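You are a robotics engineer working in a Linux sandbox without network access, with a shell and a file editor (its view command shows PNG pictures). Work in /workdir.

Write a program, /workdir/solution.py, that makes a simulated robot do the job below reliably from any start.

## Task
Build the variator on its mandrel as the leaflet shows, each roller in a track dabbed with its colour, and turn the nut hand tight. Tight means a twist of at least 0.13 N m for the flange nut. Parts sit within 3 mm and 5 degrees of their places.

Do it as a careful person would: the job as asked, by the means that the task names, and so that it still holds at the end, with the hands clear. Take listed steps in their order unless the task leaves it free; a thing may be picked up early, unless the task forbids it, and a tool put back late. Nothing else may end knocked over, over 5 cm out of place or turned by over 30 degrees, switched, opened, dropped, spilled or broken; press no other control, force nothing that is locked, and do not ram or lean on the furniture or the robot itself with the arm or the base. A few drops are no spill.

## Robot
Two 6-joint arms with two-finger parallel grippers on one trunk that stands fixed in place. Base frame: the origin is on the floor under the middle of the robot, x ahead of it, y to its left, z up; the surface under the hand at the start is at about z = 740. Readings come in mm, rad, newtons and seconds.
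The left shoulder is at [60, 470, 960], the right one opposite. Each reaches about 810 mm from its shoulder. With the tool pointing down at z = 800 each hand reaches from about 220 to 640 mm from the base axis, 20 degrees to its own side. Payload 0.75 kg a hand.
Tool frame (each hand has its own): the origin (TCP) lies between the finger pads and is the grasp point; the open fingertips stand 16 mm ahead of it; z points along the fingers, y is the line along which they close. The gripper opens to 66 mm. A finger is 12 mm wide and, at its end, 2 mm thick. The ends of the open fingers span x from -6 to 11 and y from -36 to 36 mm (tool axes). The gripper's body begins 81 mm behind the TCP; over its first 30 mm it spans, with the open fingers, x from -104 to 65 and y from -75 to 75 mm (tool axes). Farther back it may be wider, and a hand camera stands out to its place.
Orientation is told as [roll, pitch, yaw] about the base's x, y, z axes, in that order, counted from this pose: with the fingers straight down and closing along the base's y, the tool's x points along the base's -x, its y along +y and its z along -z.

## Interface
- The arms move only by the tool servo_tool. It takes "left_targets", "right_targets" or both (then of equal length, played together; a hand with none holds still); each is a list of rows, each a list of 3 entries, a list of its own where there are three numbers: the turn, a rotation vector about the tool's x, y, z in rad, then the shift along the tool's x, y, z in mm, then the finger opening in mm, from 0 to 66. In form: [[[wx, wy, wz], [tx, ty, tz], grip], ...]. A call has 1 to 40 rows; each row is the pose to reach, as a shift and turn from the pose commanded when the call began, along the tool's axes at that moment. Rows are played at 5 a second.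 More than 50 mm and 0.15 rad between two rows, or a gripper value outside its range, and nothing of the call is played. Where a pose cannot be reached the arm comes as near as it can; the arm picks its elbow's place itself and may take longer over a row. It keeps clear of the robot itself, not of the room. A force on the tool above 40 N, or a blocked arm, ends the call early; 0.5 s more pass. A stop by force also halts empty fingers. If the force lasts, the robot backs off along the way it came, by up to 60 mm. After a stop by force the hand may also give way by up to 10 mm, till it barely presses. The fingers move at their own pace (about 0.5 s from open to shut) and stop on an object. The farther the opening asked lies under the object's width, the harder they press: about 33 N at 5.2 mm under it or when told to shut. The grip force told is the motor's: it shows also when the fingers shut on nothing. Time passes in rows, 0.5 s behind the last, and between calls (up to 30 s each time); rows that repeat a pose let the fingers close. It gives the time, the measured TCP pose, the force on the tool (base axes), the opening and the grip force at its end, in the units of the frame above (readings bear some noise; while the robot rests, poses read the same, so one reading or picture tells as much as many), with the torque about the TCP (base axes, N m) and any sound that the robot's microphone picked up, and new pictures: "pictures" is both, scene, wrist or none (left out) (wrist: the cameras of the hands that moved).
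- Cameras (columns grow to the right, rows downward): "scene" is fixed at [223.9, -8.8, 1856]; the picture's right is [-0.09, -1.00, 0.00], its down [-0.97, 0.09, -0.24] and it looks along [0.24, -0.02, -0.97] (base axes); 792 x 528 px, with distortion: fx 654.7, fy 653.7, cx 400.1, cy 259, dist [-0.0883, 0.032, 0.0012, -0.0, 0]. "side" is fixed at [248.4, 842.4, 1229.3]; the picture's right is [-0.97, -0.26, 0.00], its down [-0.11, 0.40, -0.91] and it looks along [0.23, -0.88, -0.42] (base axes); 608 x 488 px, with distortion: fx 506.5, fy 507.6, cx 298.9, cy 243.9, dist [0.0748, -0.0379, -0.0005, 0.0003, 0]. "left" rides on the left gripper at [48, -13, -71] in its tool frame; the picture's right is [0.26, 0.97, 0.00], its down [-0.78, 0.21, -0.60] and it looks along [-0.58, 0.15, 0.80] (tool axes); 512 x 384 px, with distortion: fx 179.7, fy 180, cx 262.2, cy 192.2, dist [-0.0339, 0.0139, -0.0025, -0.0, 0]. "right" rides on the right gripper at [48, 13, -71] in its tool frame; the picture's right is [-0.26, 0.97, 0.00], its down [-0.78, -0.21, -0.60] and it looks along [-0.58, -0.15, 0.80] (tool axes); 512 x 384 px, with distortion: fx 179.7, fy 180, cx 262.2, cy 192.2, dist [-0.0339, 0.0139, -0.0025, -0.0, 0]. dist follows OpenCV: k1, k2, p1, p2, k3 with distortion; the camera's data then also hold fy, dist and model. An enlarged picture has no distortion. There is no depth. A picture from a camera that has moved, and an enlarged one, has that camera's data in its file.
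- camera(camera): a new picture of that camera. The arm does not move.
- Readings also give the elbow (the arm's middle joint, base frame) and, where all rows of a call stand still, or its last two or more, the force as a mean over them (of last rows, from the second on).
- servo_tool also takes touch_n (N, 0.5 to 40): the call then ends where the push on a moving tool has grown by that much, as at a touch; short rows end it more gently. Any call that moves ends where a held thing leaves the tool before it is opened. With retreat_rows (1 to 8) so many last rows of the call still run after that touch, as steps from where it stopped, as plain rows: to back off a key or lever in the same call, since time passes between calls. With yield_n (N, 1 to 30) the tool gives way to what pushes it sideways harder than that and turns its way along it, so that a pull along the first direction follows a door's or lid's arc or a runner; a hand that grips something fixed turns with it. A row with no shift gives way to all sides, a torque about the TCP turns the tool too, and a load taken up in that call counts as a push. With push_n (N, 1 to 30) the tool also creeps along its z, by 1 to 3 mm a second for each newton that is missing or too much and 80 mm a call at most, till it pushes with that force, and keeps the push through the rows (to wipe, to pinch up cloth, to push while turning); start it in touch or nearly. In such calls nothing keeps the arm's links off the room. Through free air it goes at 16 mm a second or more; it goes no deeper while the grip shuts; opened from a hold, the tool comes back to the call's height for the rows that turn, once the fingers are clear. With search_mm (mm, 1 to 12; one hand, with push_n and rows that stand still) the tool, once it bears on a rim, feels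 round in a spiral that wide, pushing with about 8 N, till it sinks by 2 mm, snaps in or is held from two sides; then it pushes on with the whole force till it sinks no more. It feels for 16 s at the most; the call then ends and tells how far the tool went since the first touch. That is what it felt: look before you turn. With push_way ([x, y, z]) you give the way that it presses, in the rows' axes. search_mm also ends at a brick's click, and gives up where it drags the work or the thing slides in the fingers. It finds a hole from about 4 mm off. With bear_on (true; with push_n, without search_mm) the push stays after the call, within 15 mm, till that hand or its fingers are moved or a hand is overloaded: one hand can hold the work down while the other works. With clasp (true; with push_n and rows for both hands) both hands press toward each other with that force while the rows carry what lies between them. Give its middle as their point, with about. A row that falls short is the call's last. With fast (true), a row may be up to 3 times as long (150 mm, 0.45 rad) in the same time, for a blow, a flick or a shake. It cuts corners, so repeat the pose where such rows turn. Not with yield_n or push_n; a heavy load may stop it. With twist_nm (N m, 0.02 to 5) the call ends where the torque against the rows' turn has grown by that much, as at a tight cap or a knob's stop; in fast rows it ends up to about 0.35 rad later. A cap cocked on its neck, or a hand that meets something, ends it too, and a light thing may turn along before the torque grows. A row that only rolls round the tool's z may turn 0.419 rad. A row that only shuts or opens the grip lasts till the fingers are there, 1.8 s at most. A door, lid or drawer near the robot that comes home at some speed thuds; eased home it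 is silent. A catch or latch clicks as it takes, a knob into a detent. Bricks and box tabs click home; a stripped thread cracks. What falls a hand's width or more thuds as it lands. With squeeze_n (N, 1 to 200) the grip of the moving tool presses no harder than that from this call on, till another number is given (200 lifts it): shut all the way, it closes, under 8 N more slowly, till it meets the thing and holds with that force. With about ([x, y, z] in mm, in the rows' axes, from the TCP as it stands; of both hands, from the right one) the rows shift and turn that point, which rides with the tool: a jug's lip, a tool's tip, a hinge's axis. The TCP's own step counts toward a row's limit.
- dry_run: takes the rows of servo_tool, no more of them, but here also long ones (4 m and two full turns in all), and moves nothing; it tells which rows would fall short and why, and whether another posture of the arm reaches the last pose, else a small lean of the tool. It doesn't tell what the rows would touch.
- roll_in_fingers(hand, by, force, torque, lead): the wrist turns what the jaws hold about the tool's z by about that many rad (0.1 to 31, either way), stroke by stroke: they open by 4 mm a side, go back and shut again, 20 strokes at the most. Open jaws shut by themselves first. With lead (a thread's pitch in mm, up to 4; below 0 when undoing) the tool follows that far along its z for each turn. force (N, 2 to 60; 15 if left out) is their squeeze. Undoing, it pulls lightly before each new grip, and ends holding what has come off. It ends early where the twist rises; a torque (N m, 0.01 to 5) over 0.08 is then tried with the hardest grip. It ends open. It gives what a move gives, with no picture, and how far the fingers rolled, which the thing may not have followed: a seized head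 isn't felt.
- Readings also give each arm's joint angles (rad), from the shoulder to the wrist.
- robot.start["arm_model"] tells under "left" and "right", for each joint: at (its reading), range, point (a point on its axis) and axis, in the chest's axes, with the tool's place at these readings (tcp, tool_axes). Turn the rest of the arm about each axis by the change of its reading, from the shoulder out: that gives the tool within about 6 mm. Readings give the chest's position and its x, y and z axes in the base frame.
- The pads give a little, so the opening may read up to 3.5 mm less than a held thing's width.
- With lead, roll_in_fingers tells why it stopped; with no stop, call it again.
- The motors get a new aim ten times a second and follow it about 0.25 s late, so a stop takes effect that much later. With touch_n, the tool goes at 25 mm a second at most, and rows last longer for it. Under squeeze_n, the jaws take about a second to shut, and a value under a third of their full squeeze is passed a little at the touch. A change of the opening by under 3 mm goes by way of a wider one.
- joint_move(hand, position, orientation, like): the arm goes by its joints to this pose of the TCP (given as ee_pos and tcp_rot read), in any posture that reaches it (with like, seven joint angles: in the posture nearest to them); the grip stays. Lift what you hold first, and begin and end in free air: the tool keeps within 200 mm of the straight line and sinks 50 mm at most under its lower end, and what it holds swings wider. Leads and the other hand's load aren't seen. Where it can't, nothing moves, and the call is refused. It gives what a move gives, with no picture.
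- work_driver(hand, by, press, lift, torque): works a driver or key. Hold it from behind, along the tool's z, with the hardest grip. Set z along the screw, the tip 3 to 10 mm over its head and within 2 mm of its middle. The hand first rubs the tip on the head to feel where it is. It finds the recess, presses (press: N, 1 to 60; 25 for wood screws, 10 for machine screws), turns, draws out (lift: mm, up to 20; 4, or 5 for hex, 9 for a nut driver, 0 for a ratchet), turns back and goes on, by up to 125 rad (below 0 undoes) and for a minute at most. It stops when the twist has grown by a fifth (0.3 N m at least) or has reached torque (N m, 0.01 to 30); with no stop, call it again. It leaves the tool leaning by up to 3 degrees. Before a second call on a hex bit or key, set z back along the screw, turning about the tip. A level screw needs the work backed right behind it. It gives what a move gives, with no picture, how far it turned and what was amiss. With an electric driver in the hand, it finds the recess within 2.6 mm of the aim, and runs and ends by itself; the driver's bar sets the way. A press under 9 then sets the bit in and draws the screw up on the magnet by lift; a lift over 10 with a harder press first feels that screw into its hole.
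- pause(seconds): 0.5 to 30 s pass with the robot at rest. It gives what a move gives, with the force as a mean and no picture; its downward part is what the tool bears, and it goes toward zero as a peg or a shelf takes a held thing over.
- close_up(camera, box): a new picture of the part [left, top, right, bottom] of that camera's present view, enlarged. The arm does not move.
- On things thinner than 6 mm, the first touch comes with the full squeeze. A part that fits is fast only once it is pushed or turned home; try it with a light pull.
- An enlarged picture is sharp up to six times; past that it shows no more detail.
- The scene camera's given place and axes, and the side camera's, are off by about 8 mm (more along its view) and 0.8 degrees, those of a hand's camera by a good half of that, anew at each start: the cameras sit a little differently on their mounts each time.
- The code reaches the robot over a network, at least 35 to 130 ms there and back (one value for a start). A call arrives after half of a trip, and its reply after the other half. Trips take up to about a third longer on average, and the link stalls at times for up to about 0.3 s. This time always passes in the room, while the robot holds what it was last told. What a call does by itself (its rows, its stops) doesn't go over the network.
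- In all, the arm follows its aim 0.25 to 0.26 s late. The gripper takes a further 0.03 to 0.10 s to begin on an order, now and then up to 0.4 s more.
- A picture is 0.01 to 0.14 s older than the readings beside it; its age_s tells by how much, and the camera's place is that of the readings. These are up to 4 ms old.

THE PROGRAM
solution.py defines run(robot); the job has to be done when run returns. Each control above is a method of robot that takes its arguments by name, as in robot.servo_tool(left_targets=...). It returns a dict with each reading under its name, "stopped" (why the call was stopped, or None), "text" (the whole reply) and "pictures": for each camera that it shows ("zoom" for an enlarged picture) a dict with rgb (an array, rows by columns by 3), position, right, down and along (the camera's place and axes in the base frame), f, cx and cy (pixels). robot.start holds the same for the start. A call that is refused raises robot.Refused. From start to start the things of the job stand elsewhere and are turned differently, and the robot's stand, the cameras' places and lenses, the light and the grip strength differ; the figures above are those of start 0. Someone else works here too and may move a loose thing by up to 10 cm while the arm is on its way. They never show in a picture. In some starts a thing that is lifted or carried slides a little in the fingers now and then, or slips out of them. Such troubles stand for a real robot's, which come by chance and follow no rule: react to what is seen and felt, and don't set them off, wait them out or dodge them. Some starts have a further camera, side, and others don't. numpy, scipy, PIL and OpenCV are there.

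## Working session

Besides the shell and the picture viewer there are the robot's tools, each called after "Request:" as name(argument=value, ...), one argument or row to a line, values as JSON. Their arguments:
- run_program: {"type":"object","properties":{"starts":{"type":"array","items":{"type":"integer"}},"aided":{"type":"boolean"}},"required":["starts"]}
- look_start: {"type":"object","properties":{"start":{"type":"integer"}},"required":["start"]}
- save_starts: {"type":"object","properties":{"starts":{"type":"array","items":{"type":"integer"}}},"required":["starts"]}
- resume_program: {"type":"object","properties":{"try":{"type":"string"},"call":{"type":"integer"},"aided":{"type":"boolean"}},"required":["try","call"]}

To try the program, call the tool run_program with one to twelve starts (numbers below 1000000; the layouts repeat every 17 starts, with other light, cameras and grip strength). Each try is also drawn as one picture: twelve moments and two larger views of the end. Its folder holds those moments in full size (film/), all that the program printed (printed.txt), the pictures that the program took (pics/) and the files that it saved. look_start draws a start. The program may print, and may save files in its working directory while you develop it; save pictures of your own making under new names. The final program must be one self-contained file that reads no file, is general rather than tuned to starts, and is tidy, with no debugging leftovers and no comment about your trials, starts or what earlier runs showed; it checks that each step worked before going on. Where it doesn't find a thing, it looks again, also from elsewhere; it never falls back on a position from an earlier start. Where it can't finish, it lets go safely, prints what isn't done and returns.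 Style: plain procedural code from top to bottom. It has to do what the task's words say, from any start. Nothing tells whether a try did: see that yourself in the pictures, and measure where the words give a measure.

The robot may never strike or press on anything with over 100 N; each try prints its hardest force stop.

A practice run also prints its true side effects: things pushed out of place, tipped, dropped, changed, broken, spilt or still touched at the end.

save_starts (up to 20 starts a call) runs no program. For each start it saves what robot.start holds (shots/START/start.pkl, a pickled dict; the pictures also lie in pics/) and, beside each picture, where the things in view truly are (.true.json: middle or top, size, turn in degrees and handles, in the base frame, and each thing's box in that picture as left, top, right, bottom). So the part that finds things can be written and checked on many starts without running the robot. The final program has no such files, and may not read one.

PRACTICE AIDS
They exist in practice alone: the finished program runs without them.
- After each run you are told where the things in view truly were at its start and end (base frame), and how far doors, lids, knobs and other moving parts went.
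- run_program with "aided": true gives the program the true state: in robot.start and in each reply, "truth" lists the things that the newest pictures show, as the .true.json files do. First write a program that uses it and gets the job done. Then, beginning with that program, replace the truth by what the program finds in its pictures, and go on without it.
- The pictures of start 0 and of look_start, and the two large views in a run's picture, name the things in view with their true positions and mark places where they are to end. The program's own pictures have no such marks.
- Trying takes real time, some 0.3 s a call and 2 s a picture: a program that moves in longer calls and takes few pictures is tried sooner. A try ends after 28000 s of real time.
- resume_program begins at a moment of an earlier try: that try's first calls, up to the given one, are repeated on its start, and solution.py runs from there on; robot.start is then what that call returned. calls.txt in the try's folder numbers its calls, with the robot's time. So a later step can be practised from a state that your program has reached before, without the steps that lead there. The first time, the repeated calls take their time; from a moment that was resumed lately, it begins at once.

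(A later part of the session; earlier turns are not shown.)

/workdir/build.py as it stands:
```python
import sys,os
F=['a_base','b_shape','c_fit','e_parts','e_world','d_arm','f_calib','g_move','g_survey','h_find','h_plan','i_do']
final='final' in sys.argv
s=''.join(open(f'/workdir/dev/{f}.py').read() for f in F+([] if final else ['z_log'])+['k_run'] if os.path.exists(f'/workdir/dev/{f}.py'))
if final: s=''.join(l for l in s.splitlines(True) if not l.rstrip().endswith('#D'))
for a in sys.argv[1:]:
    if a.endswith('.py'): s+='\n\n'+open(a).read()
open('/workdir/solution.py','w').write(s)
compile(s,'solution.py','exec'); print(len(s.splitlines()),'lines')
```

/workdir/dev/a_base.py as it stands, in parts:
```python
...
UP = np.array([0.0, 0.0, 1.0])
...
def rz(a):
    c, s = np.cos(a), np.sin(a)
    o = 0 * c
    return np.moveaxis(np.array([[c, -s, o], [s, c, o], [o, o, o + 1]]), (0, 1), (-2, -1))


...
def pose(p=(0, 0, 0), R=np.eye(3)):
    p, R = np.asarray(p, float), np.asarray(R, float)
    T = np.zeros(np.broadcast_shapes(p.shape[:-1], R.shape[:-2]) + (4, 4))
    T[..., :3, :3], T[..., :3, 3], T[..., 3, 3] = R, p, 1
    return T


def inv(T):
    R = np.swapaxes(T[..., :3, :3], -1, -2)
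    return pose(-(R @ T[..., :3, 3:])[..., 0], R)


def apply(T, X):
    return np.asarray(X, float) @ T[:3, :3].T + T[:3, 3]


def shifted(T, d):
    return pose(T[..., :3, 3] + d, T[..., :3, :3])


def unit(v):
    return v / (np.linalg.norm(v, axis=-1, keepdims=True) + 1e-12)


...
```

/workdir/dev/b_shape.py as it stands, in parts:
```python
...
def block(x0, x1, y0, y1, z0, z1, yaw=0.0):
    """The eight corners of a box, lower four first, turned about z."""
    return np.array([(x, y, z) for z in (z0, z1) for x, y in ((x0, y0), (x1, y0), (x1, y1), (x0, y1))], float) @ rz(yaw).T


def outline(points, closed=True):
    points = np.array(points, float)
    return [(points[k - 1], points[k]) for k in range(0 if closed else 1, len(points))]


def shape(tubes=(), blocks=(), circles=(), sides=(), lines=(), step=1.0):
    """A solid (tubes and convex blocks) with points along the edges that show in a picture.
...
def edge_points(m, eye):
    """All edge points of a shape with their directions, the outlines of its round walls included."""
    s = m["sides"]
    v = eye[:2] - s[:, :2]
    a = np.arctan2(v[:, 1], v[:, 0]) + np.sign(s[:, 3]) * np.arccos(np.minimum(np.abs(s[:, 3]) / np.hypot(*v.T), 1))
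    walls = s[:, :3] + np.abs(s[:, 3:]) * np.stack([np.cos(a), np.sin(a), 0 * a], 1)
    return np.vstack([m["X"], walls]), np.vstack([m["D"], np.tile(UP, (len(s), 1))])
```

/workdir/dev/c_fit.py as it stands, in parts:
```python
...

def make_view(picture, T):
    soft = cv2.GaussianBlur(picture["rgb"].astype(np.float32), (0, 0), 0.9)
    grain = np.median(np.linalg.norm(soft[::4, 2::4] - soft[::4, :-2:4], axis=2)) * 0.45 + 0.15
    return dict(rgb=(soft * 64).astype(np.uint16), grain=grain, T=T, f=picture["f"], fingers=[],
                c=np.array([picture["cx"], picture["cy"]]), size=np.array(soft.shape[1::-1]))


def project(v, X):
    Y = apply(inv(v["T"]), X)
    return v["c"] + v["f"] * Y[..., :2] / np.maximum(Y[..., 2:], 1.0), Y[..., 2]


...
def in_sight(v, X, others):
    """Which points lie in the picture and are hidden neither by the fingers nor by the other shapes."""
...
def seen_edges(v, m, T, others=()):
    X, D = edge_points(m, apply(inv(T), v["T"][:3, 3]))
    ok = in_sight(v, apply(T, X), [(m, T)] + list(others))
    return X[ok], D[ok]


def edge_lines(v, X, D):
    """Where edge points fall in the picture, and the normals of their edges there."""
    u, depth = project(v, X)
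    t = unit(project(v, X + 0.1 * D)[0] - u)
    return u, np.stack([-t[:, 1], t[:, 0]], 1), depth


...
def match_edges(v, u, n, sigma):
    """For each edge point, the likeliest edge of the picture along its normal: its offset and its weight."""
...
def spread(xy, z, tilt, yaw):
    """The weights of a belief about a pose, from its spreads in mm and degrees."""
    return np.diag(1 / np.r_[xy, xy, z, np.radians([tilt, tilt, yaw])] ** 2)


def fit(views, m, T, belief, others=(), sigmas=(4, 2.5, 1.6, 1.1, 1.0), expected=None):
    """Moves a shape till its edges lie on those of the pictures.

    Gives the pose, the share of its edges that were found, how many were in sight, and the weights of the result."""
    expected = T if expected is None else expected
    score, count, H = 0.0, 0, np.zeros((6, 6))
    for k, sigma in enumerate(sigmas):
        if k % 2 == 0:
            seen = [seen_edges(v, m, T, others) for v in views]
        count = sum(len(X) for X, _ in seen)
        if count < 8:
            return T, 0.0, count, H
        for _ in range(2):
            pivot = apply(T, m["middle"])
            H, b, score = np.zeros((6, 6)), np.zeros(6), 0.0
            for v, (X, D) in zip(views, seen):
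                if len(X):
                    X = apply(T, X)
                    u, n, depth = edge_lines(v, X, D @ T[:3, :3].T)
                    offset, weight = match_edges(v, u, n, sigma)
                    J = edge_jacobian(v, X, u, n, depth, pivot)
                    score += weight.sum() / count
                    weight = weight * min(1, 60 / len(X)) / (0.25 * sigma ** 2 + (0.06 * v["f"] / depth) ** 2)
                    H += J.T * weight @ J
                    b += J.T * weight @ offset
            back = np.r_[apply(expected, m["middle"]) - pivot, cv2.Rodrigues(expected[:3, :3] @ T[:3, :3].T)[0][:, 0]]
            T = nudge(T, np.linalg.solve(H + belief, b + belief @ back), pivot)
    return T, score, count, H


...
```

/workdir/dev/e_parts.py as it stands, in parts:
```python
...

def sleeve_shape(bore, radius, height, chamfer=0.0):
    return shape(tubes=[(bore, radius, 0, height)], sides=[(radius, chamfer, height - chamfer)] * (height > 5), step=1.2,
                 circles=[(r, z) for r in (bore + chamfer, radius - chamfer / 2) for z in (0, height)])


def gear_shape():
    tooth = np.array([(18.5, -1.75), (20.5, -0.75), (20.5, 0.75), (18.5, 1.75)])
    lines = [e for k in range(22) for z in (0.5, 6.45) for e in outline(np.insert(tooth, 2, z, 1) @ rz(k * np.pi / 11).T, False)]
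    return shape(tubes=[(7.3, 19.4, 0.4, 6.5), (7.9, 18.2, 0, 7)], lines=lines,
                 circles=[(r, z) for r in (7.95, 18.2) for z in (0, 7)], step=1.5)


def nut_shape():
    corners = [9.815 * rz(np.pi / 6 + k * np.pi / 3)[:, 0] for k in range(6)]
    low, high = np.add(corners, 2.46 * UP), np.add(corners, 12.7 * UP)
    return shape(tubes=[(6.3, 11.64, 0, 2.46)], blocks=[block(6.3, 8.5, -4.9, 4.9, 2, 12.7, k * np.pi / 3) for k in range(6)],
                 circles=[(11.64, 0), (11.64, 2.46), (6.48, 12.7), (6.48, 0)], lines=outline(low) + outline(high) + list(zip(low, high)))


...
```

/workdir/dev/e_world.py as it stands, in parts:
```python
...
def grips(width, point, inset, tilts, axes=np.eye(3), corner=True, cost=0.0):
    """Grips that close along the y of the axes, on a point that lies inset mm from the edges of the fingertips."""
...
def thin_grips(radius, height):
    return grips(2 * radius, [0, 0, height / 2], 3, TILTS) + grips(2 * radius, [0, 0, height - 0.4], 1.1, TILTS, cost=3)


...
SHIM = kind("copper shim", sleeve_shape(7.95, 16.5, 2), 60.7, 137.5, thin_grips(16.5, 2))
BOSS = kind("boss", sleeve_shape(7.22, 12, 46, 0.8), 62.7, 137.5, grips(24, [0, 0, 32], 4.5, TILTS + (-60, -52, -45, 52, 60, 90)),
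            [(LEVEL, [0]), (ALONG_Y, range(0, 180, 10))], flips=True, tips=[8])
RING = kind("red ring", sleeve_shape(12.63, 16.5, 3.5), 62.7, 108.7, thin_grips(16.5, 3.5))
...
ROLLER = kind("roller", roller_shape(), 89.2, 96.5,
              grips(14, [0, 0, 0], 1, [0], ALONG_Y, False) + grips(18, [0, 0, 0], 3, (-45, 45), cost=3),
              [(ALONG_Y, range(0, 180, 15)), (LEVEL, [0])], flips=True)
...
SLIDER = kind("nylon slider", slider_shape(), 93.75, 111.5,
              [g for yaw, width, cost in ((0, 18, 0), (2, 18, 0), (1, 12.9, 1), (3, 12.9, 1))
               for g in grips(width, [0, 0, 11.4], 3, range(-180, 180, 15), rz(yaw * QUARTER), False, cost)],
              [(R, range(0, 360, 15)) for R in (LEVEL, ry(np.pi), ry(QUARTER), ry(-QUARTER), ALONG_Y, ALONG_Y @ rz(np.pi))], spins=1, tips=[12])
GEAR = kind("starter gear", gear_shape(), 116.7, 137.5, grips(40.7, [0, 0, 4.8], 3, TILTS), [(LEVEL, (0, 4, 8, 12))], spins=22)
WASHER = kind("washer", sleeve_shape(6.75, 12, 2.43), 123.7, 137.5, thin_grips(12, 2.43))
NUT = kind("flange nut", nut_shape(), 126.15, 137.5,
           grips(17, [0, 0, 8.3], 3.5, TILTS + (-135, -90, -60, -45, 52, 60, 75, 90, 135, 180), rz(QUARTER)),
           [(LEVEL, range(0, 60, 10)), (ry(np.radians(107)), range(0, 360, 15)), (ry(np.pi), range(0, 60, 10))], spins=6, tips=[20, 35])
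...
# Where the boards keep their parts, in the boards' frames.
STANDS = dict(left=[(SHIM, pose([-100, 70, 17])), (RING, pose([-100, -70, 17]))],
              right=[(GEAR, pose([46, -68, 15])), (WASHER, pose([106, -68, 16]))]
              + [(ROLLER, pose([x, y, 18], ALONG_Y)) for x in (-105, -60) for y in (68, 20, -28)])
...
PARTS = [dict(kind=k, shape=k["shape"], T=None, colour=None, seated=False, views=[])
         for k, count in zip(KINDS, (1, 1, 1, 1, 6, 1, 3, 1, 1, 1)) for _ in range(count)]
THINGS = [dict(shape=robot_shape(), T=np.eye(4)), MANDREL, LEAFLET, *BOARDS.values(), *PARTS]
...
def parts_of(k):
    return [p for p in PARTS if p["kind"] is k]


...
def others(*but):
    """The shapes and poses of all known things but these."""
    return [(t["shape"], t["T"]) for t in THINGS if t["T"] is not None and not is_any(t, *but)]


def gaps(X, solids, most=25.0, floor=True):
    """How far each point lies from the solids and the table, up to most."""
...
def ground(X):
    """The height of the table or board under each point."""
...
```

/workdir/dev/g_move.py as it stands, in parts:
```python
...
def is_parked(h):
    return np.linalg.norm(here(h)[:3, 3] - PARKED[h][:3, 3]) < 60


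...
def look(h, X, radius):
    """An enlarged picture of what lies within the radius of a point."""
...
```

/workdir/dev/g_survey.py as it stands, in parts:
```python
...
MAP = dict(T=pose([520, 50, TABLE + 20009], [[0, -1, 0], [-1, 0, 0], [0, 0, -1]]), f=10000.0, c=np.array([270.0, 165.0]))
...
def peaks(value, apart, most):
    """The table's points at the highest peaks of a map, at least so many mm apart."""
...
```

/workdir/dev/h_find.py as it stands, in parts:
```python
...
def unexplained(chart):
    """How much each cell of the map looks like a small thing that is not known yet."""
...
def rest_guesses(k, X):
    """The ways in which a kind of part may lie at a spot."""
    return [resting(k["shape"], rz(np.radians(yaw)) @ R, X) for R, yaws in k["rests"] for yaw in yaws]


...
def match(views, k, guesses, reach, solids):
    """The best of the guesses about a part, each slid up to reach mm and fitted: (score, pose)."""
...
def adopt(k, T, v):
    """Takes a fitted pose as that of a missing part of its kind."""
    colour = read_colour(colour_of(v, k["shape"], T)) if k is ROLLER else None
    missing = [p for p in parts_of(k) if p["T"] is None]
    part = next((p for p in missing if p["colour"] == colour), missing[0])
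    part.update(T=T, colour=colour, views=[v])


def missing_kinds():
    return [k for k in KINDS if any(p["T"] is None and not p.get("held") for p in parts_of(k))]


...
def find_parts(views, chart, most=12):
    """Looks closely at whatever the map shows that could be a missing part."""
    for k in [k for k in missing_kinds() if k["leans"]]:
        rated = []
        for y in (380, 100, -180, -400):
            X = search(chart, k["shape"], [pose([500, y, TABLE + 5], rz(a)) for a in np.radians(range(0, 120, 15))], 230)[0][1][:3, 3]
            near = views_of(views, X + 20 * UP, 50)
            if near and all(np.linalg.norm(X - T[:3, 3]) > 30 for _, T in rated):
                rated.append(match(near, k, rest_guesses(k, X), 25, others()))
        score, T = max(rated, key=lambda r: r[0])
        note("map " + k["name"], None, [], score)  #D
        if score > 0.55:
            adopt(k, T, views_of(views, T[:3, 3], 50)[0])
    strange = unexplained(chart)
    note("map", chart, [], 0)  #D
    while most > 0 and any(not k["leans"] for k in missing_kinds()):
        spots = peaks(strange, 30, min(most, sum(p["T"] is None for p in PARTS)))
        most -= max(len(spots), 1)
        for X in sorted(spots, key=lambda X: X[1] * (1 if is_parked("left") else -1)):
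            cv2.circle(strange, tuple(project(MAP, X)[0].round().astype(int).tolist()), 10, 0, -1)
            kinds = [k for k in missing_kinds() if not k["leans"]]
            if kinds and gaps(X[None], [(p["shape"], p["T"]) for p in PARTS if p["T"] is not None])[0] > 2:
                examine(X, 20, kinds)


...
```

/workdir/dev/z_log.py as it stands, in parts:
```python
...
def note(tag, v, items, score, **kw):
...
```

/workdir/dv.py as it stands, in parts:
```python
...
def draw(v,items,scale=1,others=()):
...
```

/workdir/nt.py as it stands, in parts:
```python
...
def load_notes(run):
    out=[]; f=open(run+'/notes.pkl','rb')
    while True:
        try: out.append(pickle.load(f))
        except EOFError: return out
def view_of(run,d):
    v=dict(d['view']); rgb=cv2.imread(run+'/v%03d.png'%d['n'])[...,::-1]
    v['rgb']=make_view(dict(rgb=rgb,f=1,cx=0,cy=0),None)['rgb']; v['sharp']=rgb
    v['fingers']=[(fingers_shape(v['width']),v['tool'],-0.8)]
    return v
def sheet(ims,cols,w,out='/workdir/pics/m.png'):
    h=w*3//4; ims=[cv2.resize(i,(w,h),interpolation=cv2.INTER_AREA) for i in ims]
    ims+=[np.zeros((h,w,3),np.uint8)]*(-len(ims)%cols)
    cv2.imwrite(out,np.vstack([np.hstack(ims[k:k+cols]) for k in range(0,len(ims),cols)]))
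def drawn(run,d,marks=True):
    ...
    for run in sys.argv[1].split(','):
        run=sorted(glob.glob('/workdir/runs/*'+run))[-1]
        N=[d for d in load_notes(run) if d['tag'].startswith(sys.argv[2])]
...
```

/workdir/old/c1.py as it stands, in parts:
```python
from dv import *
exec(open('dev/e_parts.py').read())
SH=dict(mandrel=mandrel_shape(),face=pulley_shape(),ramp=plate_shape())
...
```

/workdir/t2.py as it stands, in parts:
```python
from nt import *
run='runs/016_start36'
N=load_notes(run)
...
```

View /workdir/pics/m.png

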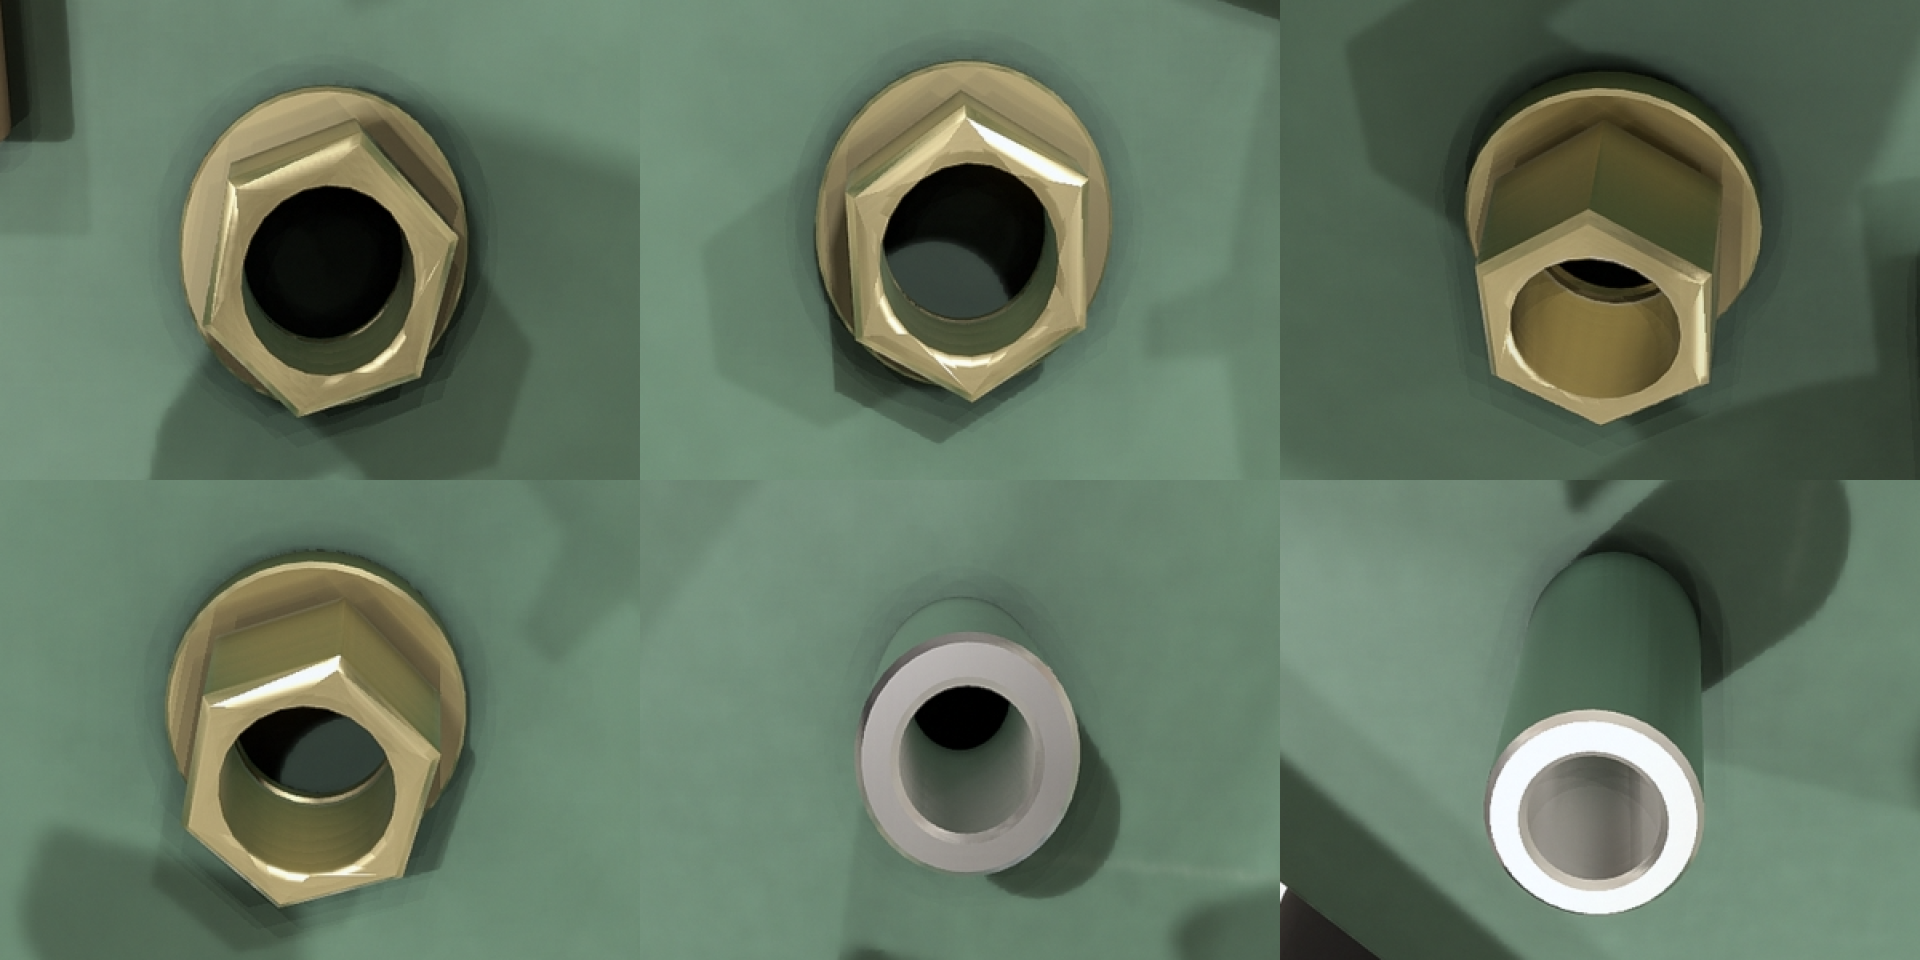

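```bash
cd /workdir; cat meas.py | head -40; cat > t3.py <<'EOF'
from nt import *
from scipy.optimize import least_squares
run='runs/016_start36'
N=load_notes(run)
def pfit(D,build,p0,names,fixz=None,sig=(4,3,2,1.5,1.2,1,1),ps=0.4):
    """parametric fit: shape params + common z + per-view xy (0.15 prior) + yaw"""
    V=[view_of(run,d) for d in D]; i,T=D[0]['items'][0]
    if fixz: T=shifted(T,[0,0,fixz-T[2,3]])
    T=fit(V,build(*p0),T,spread(5,0.01 if fixz else 3,0.01,15),sigmas=(10,7,5,3,2))[0]
    p=np.array(p0,float); x=np.zeros(4+2*len(V))
    def poses(x): return [pose(T[:3,3]+x[:3]+np.r_[x[4+2*k:6+2*k],0],rz(x[3]/10)@T[:3,:3]) for k in range(len(V))]
    for s in sig:
        m=build(*p); obs=[]
        for v,P in zip(V,poses(x)):
            X,Dd=edge_points(m,apply(inv(P),v['T'][:3,3])); ok=in_sight(v,apply(P,X),[(m,P)])
            u,n,_=edge_lines(v,apply(P,X[ok]),Dd[ok]@P[:3,:3].T); o,w=match_edges(v,u,n,s); obs.append((ok,u+o[:,None]*n,n,w))
        def res(y):
            m=build(*y[:len(p)]); r=[]
            for v,P,(ok,u,n,w) in zip(V,poses(y[len(p):]),obs):
                X,_=edge_points(m,apply(inv(P),v['T'][:3,3]))
                if len(X)!=len(ok): X=np.resize(X,(len(ok),3))
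                r.append(((project(v,apply(P,X[ok]))[0]-u)*n).sum(1)*np.sqrt(w)/s)
            return np.concatenate(r+[(y[:len(p)]-p0)/ps,y[len(p)+4:]/0.1,[y[len(p)+2]/(0.01 if fixz else 3)]])
        y=least_squares(res,np.r_[p,x],diff_step=None,max_nfev=4).x; p,x=y[:len(p)],y[len(p):]
    print(D[0]['tag'],'score',np.mean([o[3].mean() for o in obs]).round(2),'z',poses(x)[0][:3,3],dict(zip(names.split(),p.round(2))))
    ims=[]
    for v,P in zip(V,poses(x)):
        v['name']=''; ims.append(draw(v,[(build(*p),P)],2)[80:680,112:912])
    return ims
def nut(R,t,af,h,hc,b,ch,fc):
    corners=[af/np.sqrt(3)*rz(np.pi/6+k*np.pi/3)[:,0] for k in range(6)]
    high=np.add(corners,hc*UP)
    return shape(tubes=[(6.0,R-0.3,0,t)],blocks=[block(6.3,8.2,-4.7,4.7,2,hc,k*np.pi/3) for k in range(6)],
      circles=[(R,t),(b,h)],lines=outline(high))
ims=pfit(N[0:4],nut,[11.5,2,17,12.7,12.3,6.4,0,0],'R t af h hc b',740)
def boss(R,b,c,c2):
    return shape(tubes=[(7.3,11.9,0,45.2),(8.1,11.1,0,46)],circles=[(R,46-c2),(b,46-c2),(R-c,46),(b+c,46),(R,c2)],sides=[(R,1,45)],step=1.2)
ims+=pfit(N[4:8],boss,[12,7.22,0.8,0.8],'R b c c2',740,sig=(1.5,1.2,1,1))
def sl(b,R,h): return shape(tubes=[(b+0.1,R-0.1,0,h)],circles=[(r,z) for r in (b,R) for z in (0,h)],step=1.2)
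pfit(N[8:12],sl,[7.95,16.5,2],'b R h')
pfit(N[12:16],sl,[12.63,16.5,3.5],'b R h')
ims+=pfit(N[16:20],sl,[6.8,12.4,2.5],'b R h')
def gear(r0,r1,w0,w1,c,b,zt):
    tooth = np.array([(r0, -w0), (r1, -w1), (r1, w1), (r0, w0)])
    lines = [e for k in range(22) for z in (zt,) for e in outline(np.insert(tooth, 2, z, 1) @ rz(k * np.pi / 11).T, False)]
    return shape(tubes=[(7.3, 19.4, 0.4, 6.3), (8.2, 18.0, 0, 7)], lines=lines, circles=[(r, 7) for r in (b,c)], step=1.5)
ims+=pfit(N[20:24],gear,[19,21,1.75,0.75,18.6,8.1,6.45],'r0 r1 w0 w1 c b zt')
sheet(ims,4,480)
EOF
python3 t3.py
```

```text
from dv import *
third=2*np.pi/3
def mandrel(p):
    b=block(-75,75,-65,65,0,p['hb'])
    return shape(tubes=[(0,p['R'],p['z0'],p['z1']),(0,40,p['z1'],p['z1']+3),(0,22,p['z1'],p['z1']+7),(0,7.5,50,p['zs']),(0,5.6,120,p['zt']),(0,48,p['hb']+12,p['z0'])],blocks=[b],
      circles=[(p['R'],p['z1']),(p['R'],p['z0']),(p['rs'],p['zc']),(p['rs'],p['zs']),(p['rt'],p['zt'])],sides=[(p['rs'],p['zc'],p['zs']),(p['rth'],p['zs']+2,p['zt']-1)],lines=b[BLOCK_EDGES],step=2)
mandrel.p=dict(hb=16,R=58,z0=44,z1=46.5,zc=57,zs=122,zt=137.5,rs=7.5,rt=5.2,rth=5.7)
def pulley(p):
    ribs=[block(p['r0'],p['r1'],-p['rw'],p['rw'],15,p['rz'],k*third) for k in range(3)]
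    lines=[e for b in ribs for e in b[BLOCK_EDGES[4:]]]
    dabs=[]
    for k in range(6):
        a=np.pi/6+k*np.pi/3; t=np.arange(12)*np.pi/6
        dabs+=outline((np.stack([p['dr']+p['dd']*np.cos(t)*np.cos(p['da']/10),p['dd']*np.sin(t),p['dz']+p['dd']*np.cos(t)*np.sin(p['da']/10)],1))@rz(a).T)
    return shape(tubes=[(p['Ri'],p['Ro'],12,p['zr']),(12.4,p['Rf'],p['f0'],p['f1']),(p['hi'],p['ho'],0,p['hz'])],blocks=ribs,
      circles=[(p['Ri'],p['zr']),(p['Ro'],p['zr']),(p['Rf'],p['f0']),(p['Rf'],p['f1']),(p['Ro'],p['f1']),(p['hi'],p['hz']),(p['ho'],p['hz'])],sides=[(p['Ro'],p['f1'],p['zr']),(p['ho'],26,p['hz'])],lines=lines+dabs,step=2)
pulley.p=dict(Ri=53,Ro=56,zr=37,Rf=59,f0=11,f1=13,hi=12.8,ho=16,hz=37,r0=43,r1=53,rw=1.6,rz=45,dr=44,dz=27,dd=4.5,da=7.8)
def setup(model,run,ns,c,z,yaws,reach=35):
    m=model(model.p); out=[]
    for n in ns:
        v=loadview(run,n)
        if v['cam'] in HANDS: v['T']=sagged(v)
        G=[pose([c[0],c[1],z],rz(np.radians(y))) for y in yaws]
        best=None
        for s,T in search(v,m,G,reach,shrink=4)[:3]:
            r=fit([v],m,T,spread(10,6,3,10),sigmas=(10,8,6,4,3,2,1.5))
            if best is None or r[1]>best[1]: best=r
        out.append([v,best[0]]); print(v['name'],best[1].round(2),best[0][:3,3]-[c[0],c[1],z],np.degrees(rotvec(best[0][:3,:3])))
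    return out
def sagged(v): return v['T']
def adjust(model,obs,fixed=(),sigmas=(5,4,3,3,2,2,1.5,1.2,1,1),belief=None,wp=0.3):
    p={k:x+0.0137*np.sin(i+1.0)*(k not in fixed) for i,(k,x) in enumerate(model.p.items())}; keys=[k for k in p if k not in fixed]; nk=len(keys)
    belief=spread(10,10,5,10) if belief is None else belief
    for sg in sigmas:
        m=model(p); ms=[]
        for k in keys:
            for e in (0.003,-0.003):
                mm=model({**p,k:p[k]+e})
                if len(mm['X'])==len(m['X']) and len(mm['sides'])==len(m['sides']): break
            ms.append((mm,e))
multi flange nut score 0.76 z [533.44 213.89 740.01] {'R': np.float64(11.5), 't': np.float64(1.92), 'af': np.float64(17.09), 'h': np.float64(12.88), 'hc': np.float64(12.31), 'b': np.float64(6.4)}
multi boss score 0.79 z [267.27 122.97 740.  ] {'R': np.float64(12.09), 'b': np.float64(7.38), 'c': np.float64(0.83), 'c2': np.float64(0.94)}
multi copper shim score 0.62 z [266.2  396.47 757.03] {'b': np.float64(7.95), 'R': np.float64(16.5), 'h': np.float64(2.0)}
multi red ring score 0.59 z [268.59 256.3  757.47] {'b': np.float64(12.63), 'R': np.float64(16.5), 'h': np.float64(3.5)}
multi washer score 0.52 z [ 505.21 -236.04  756.51] {'b': np.float64(6.83), 'R': np.float64(12.49), 'h': np.float64(2.45)}
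multi starter gear score 0.71 z [ 445.24 -240.47  754.99] {'r0': np.float64(19.09), 'r1': np.float64(21.03), 'w0': np.float64(1.93), 'w1': np.float64(0.93), 'c': np.float64(18.62), 'b': np.float64(8.21), 'zt': np.float64(6.46)}
```

View /workdir/pics/m.png

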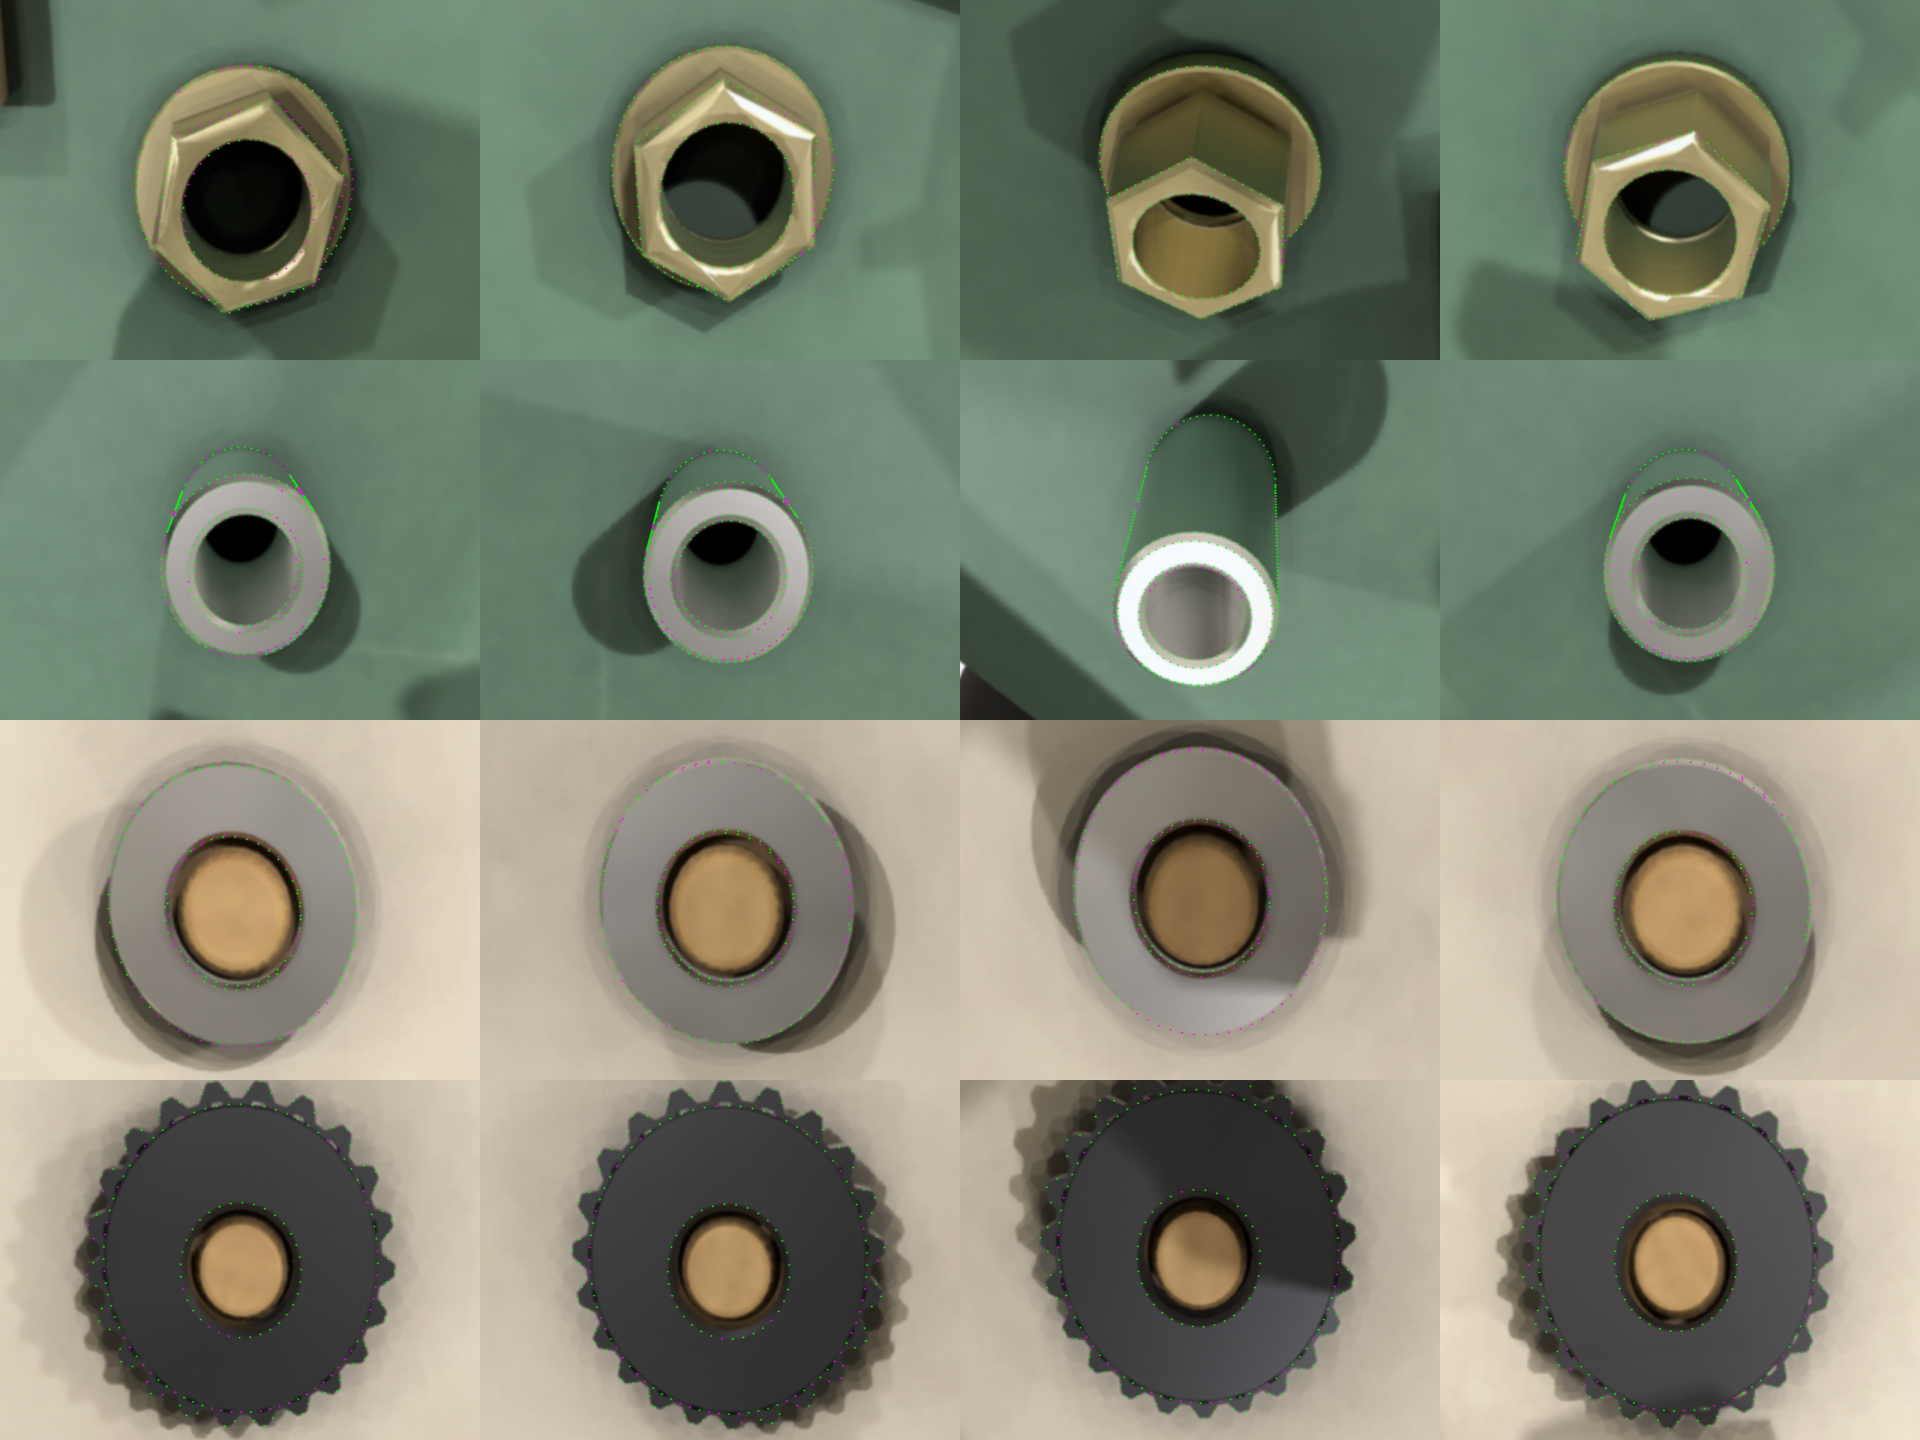

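```bash
cd /workdir; python3 - <<'EOF'
def sub(f,a,b,n=1):
    s=open(f).read(); assert s.count(a)>=1,(f,a); open(f,'w').write(s.replace(a,b) if n==0 else s.replace(a,b,n))
sub('dev/c_fit.py','''    X, D = edge_points(m, apply(inv(T), v["T"][:3, 3]))
    ok = in_sight(v, apply(T, X), [(m, T)] + list(others))
''','''    """The edge points of a shape that a view shows, fewer of them where an edge is foreshortened."""
    eye = apply(inv(T), v["T"][:3, 3])
    X, D = edge_points(m, eye)
    length = np.sqrt(np.maximum(1 - (unit(X - eye) * D).sum(1) ** 2, 0))
    ok = np.diff(np.floor(np.cumsum(np.minimum(1.15 * length, 1))), prepend=0) > 0
    ok[ok] = in_sight(v, apply(T, X[ok]), [(m, T)] + list(others))
''')
sub('dev/c_fit.py','''    Gives the pose, the share of its edges that were found, how many were in sight, and the weights of the result."""''',
'''    Gives the pose, the share of its edges that were found (less if these all run one way), how many were in sight,
    and the weights of the result."""''')
sub('dev/c_fit.py','''                    score += weight.sum() / count
''','''                    ways = (n @ WAYS) ** 2
                    score += (weight.sum() + len(X) * ((weight @ ways + 2 * weight.mean()) / (ways.sum(0) + 2)).min()) / count / 2
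''')
sub('dev/c_fit.py','''def make_view(''','''WAYS = rz(np.arange(8) * np.pi / 8)[:, :2, 0].T


def make_view(''')
sub('dev/e_parts.py','''def sleeve_shape(bore, radius, height, chamfer=0.0):
    return shape(tubes=[(bore, radius, 0, height)], sides=[(radius, chamfer, height - chamfer)] * (height > 5), step=1.2,
                 circles=[(r, z) for r in (bore + chamfer, radius - chamfer / 2) for z in (0, height)])
''','''def ring_shape(bore, radius, height):
    return shape(tubes=[(bore, radius, 0, height)], circles=[(r, z) for r in (bore, radius) for z in (0, height)], step=1.2)


def boss_shape():
    return shape(tubes=[(7.35, 12, 0.9, 45.1), (8.2, 11.2, 0, 46)], sides=[(12, 1, 45)], step=1.2,
                 circles=[(r, 23 + s * z) for s in (-1, 1) for r, z in ((12.04, 22.1), (7.35, 22.1), (11.2, 23), (8.2, 23))])
''')
sub('dev/e_parts.py','''[(18.5, -1.75), (20.5, -0.75), (20.5, 0.75), (18.5, 1.75)]''','''[(19.05, -1.9), (21, -0.9), (21, 0.9), (19.05, 1.9)]''')
sub('dev/e_parts.py','''tubes=[(7.3, 19.4, 0.4, 6.5), (7.9, 18.2, 0, 7)], lines=lines,
                 circles=[(r, z) for r in (7.95, 18.2)''','''tubes=[(7.4, 20, 0.5, 6.4), (8.2, 18.6, 0, 7)], lines=lines,
                 circles=[(r, z) for r in (8.2, 18.6)''')
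sub('dev/e_parts.py','''    low, high = np.add(corners, 2.46 * UP), np.add(corners, 12.7 * UP)
    return shape(tubes=[(6.3, 11.64, 0, 2.46)], blocks=[block(6.3, 8.5, -4.9, 4.9, 2, 12.7, k * np.pi / 3) for k in range(6)],
                 circles=[(11.64, 0), (11.64, 2.46), (6.48, 12.7), (6.48, 0)], lines=outline(low) + outline(high) + list(zip(low, high)))
''','''    low, high = np.add(corners, 2.6 * UP), np.add(corners, 12.3 * UP)
    return shape(tubes=[(6.4, 11.5, 0, 2), (6.4, 7.8, 12, 12.9)], blocks=[block(6.4, 8.5, -4.9, 4.9, 2, 12.3, k * np.pi / 3) for k in range(6)],
                 circles=[(11.5, 0), (11.5, 2), (6.4, 12.9), (6.4, 0)], lines=outline(high) + list(zip(low, high)))
''')
sub('dev/e_world.py','sleeve_shape(7.22, 12, 46, 0.8)','boss_shape()')
sub('dev/e_world.py','sleeve_shape(6.75, 12, 2.43), 123.7, 137.5, thin_grips(12, 2.43)','ring_shape(6.8, 12.5, 2.5), 123.7, 137.5, thin_grips(12.5, 2.5)')
sub('dev/e_world.py','sleeve_shape','ring_shape',0)
sub('dev/e_world.py','grips(40.7,','grips(41.7,')
sub('dev/e_world.py','nut_shape(), 126.15','nut_shape(), 126.2')
sub('dev/e_world.py','(SHIM, pose([-100, 70, 17])), (RING, pose([-100, -70, 17]))','(SHIM, pose([-100, 70, 17])), (RING, pose([-100, -70, 17.2]))')
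sub('dev/e_world.py','pose([106, -68, 16])','pose([106, -68, 16.5])')
sub('dev/h_find.py','''    strange = unexplained(chart)
    note("map", chart, [], 0)  #D
    while most > 0 and any(not k["leans"] for k in missing_kinds()):
        spots = peaks(strange, 30, min(most, sum(p["T"] is None for p in PARTS)))
        most -= max(len(spots), 1)
        for X in sorted(spots, key=lambda X: X[1] * (1 if is_parked("left") else -1)):
            cv2.circle(strange, tuple(project(MAP, X)[0].round().astype(int).tolist()), 10, 0, -1)
''','''    unseen = np.ones(chart["covered"].shape, np.uint8)
    note("map", chart, [], 0)  #D
    while most > 0 and any(not k["leans"] for k in missing_kinds()):
        spots = peaks(unexplained(chart) * unseen, 30, min(most, sum(p["T"] is None for p in PARTS)))
        most -= max(len(spots), 1)
        for X in sorted(spots, key=lambda X: X[1] * (1 if is_parked("left") else -1)):
            cv2.circle(unseen, tuple(project(MAP, X)[0].round().astype(int).tolist()), 10, 0, -1)
''')
sub('dev/h_find.py','most=12','most=20')
open('sub.py','w').write('''def sub(f,a,b,n=1):
    f='/workdir/dev/'+f+'.py' if '.' not in f else f
    s=open(f).read(); assert s.count(a)>=1,(f,a); assert n!=1 or s.count(a)==1,('many',f,a); open(f,'w').write(s.replace(a,b))
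''')
EOF
cat > t4.py <<'EOF'
from nt import *
ims=[]
for run in sys.argv[1].split(','):
  run=sorted(glob.glob('/workdir/runs/*'+run))[-1]
  for d in load_notes(run):
    if not d['tag'].startswith('examine'): continue
    v=view_of(run,d)
    for t,T in zip(THINGS,d['things']): t['T']=T
    kinds=[BOSS,SLIDER,NUT]+[k for k in (GEAR,ROLLER,WASHER,SHIM,RING) if k['name'] in d['kinds']]
    for k in kinds:
        for p in parts_of(k): p['T']=None
    t0=time.process_time()
    R=[(*match([v],k,rest_guesses(k,d['X']),d['radius'],others()),k) for k in kinds]
    sc,T,k=max(R,key=lambda r:r[0])
    print(run[-2:],d['n'],np.round([r[0] for r in R],2),k['name'],T[:3,3],round(time.process_time()-t0,1))
    d.update(items=[([t['shape'] is k['shape'] for t in THINGS].index(True),T)],score=sc,tag=k['name'],things=[t['T'] for t in THINGS]); ims.append(drawn(run,d))
sheet(ims,8,240)
EOF
python3 t4.py 015_start34,015_start35,015_start36
```

```text
34 47 [0.21 0.82 0.34] nylon slider [ 601.2  -383.99  739.99] 0.8
34 48 [0.13 0.85 0.29] nylon slider [ 564.01 -358.76  755.01] 0.9
34 49 [0.29 0.87 0.37] nylon slider [309.47 -86.45 739.99] 0.8
34 50 [0.16 0.1  0.15] boss [666.03 265.85 752.02] 0.8
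34 51 [0.19 0.37 0.78] flange nut [437.85 394.92 737.11] 0.9
34 52 [0.24 0.42 0.5 ] flange nut [ 603.7  -392.9   755.13] 0.8
34 53 [0.14 0.17 0.33] flange nut [ 529.12 -184.9   761.91] 0.9
34 54 [0.24 0.25 0.2 ] nylon slider [640.88 242.39 749.  ] 0.8
34 55 [0.13 0.47 0.32] nylon slider [ 553.6  -354.49  755.52] 0.9
34 56 [0.26 0.26 0.23] nylon slider [556.34 347.18 758.  ] 0.9
34 57 [0.1  0.82 0.27] nylon slider [310.39 -86.66 738.74] 0.8
34 58 [0.14 0.75 0.46] nylon slider [ 601.16 -383.68  739.95] 1.0
35 48 [0.15 0.81 0.29 0.11] nylon slider [ 733.82 -189.11  739.99] 1.1
35 49 [0.36 0.77 0.3  0.09] nylon slider [ 409.71 -126.27  746.39] 1.0
35 50 [0.16 0.81 0.26 0.09] nylon slider [398.93 -87.06 746.51] 1.0
35 51 [0.09 0.25 0.22 0.09] nylon slider [734.34 145.72 746.49] 1.0
35 52 [0.69 0.27 0.31 0.14] boss [528.51 206.08 739.97] 0.9
35 53 [0.18 0.43 0.76 0.12] flange nut [477.4  215.62 736.3 ] 0.9
35 54 [0.2  0.42 0.12 0.08] nylon slider [774.6  189.22 739.42] 1.0
35 55 [0.14 0.74 0.21 0.09] nylon slider [ 734.   -189.59  739.97] 1.1
35 56 [0.22 0.26 0.14 0.58] starter gear [ 611.01 -204.71  755.27] 1.1
35 57 [0.32 0.16 0.26] boss [ 602.69 -246.21  768.79] 1.0
35 58 [0.15 0.14 0.31] flange nut [720.12 131.18 751.72] 1.1
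35 59 [0.75 0.14 0.31] boss [528.48 206.01 739.89] 0.9
36 47 [0.29 0.79 0.57] nylon slider [ 266.51 -337.29  738.61] 0.8
36 48 [0.15 0.9  0.26] nylon slider [ 583.89 -272.    739.42] 0.9
36 49 [0.19 0.84 0.29] nylon slider [ 568.87 -121.53  740.  ] 1.0
36 50 [0.74 0.27 0.2 ] boss [267.2  122.65 740.02] 0.8
36 51 [0.17 0.42 0.7 ] flange nut [533.93 213.62 739.95] 0.9
```

View /workdir/pics/m.png

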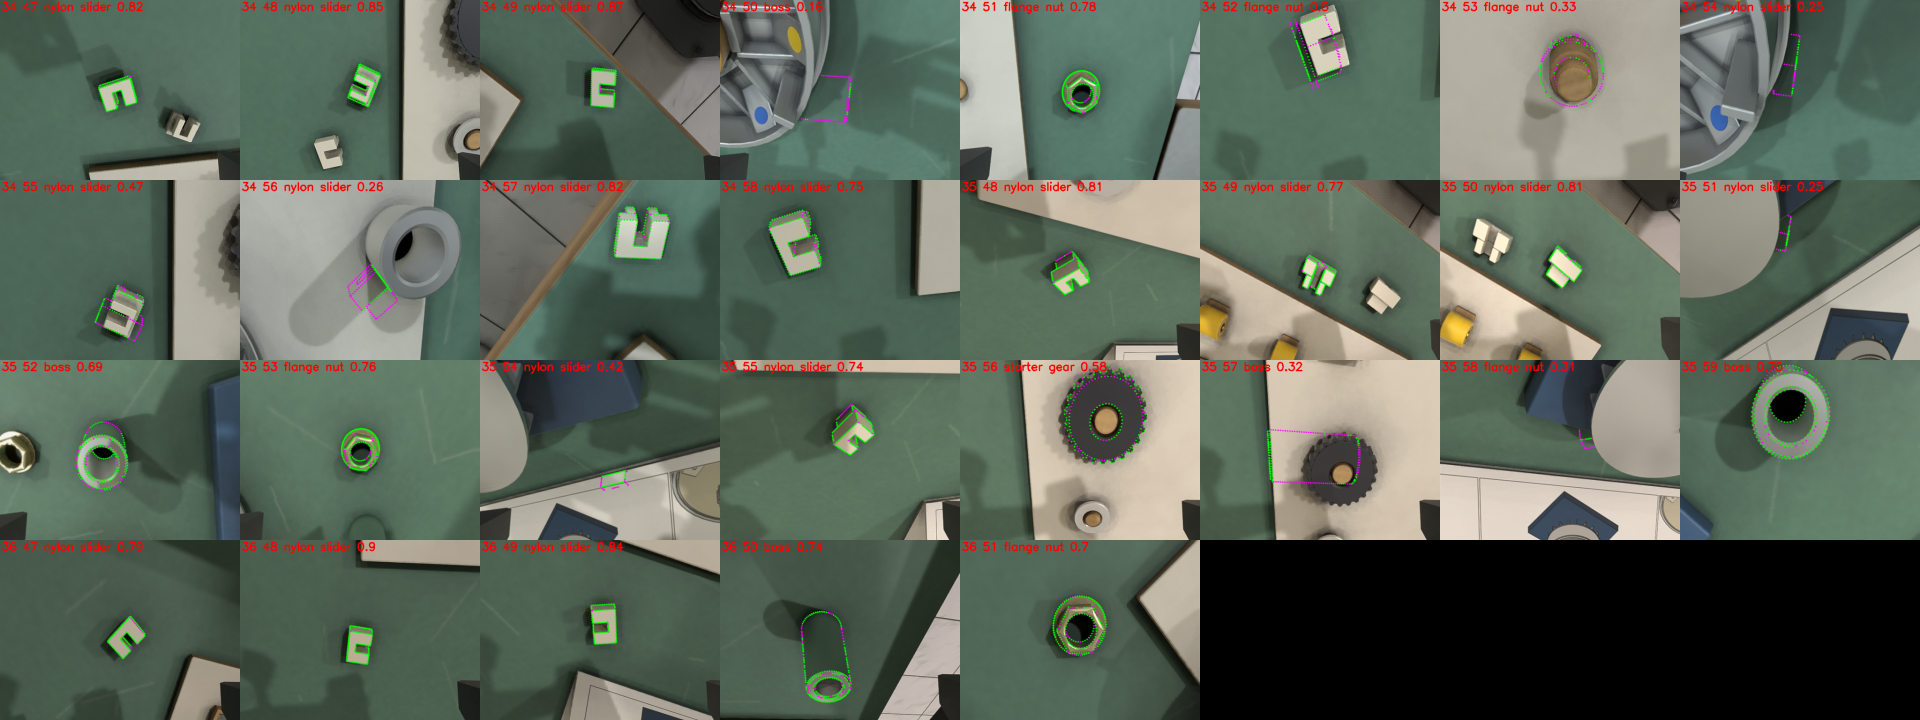

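```bash
cd /workdir; python3 - <<'EOF'
from sub import sub
sub('h_find','''    return loose if loose[0] > firm[0] + (0 if k["leans"] else 0.07) else firm
''','''    score, T = loose if loose[0] > firm[0] + (0 if k["leans"] else 0.07) else firm
    X, middle = apply(T, m["hull"]), apply(T, m["middle"])
    sunk, sight = max(0, (ground(middle[None])[0] - X[:, 2]).max()) * (not k["leans"]), v["T"][:3, 3] - middle
    return score * (gaps(middle[None], solids, floor=False)[0] > -1 or k["leans"] > 0), shifted(T, sight * sunk / sight[2])
''')
sub('h_find','''rest_guesses(k, X), radius, others()), k)''','''rest_guesses(k, X), radius + 0.4 * k["shape"]["radius"], others()), k)''')
sub('h_find','''v = look(h, X, radius + size)''','''v = look(h, X, radius + size + 5)''')
sub('h_find','''    if score > 0.55:
        adopt(k, T, v)
    return''','''    if score > 0.56:
        adopt(k, T, v)
    return''')
EOF
python3 build.py
```

```text
1558 lines
```

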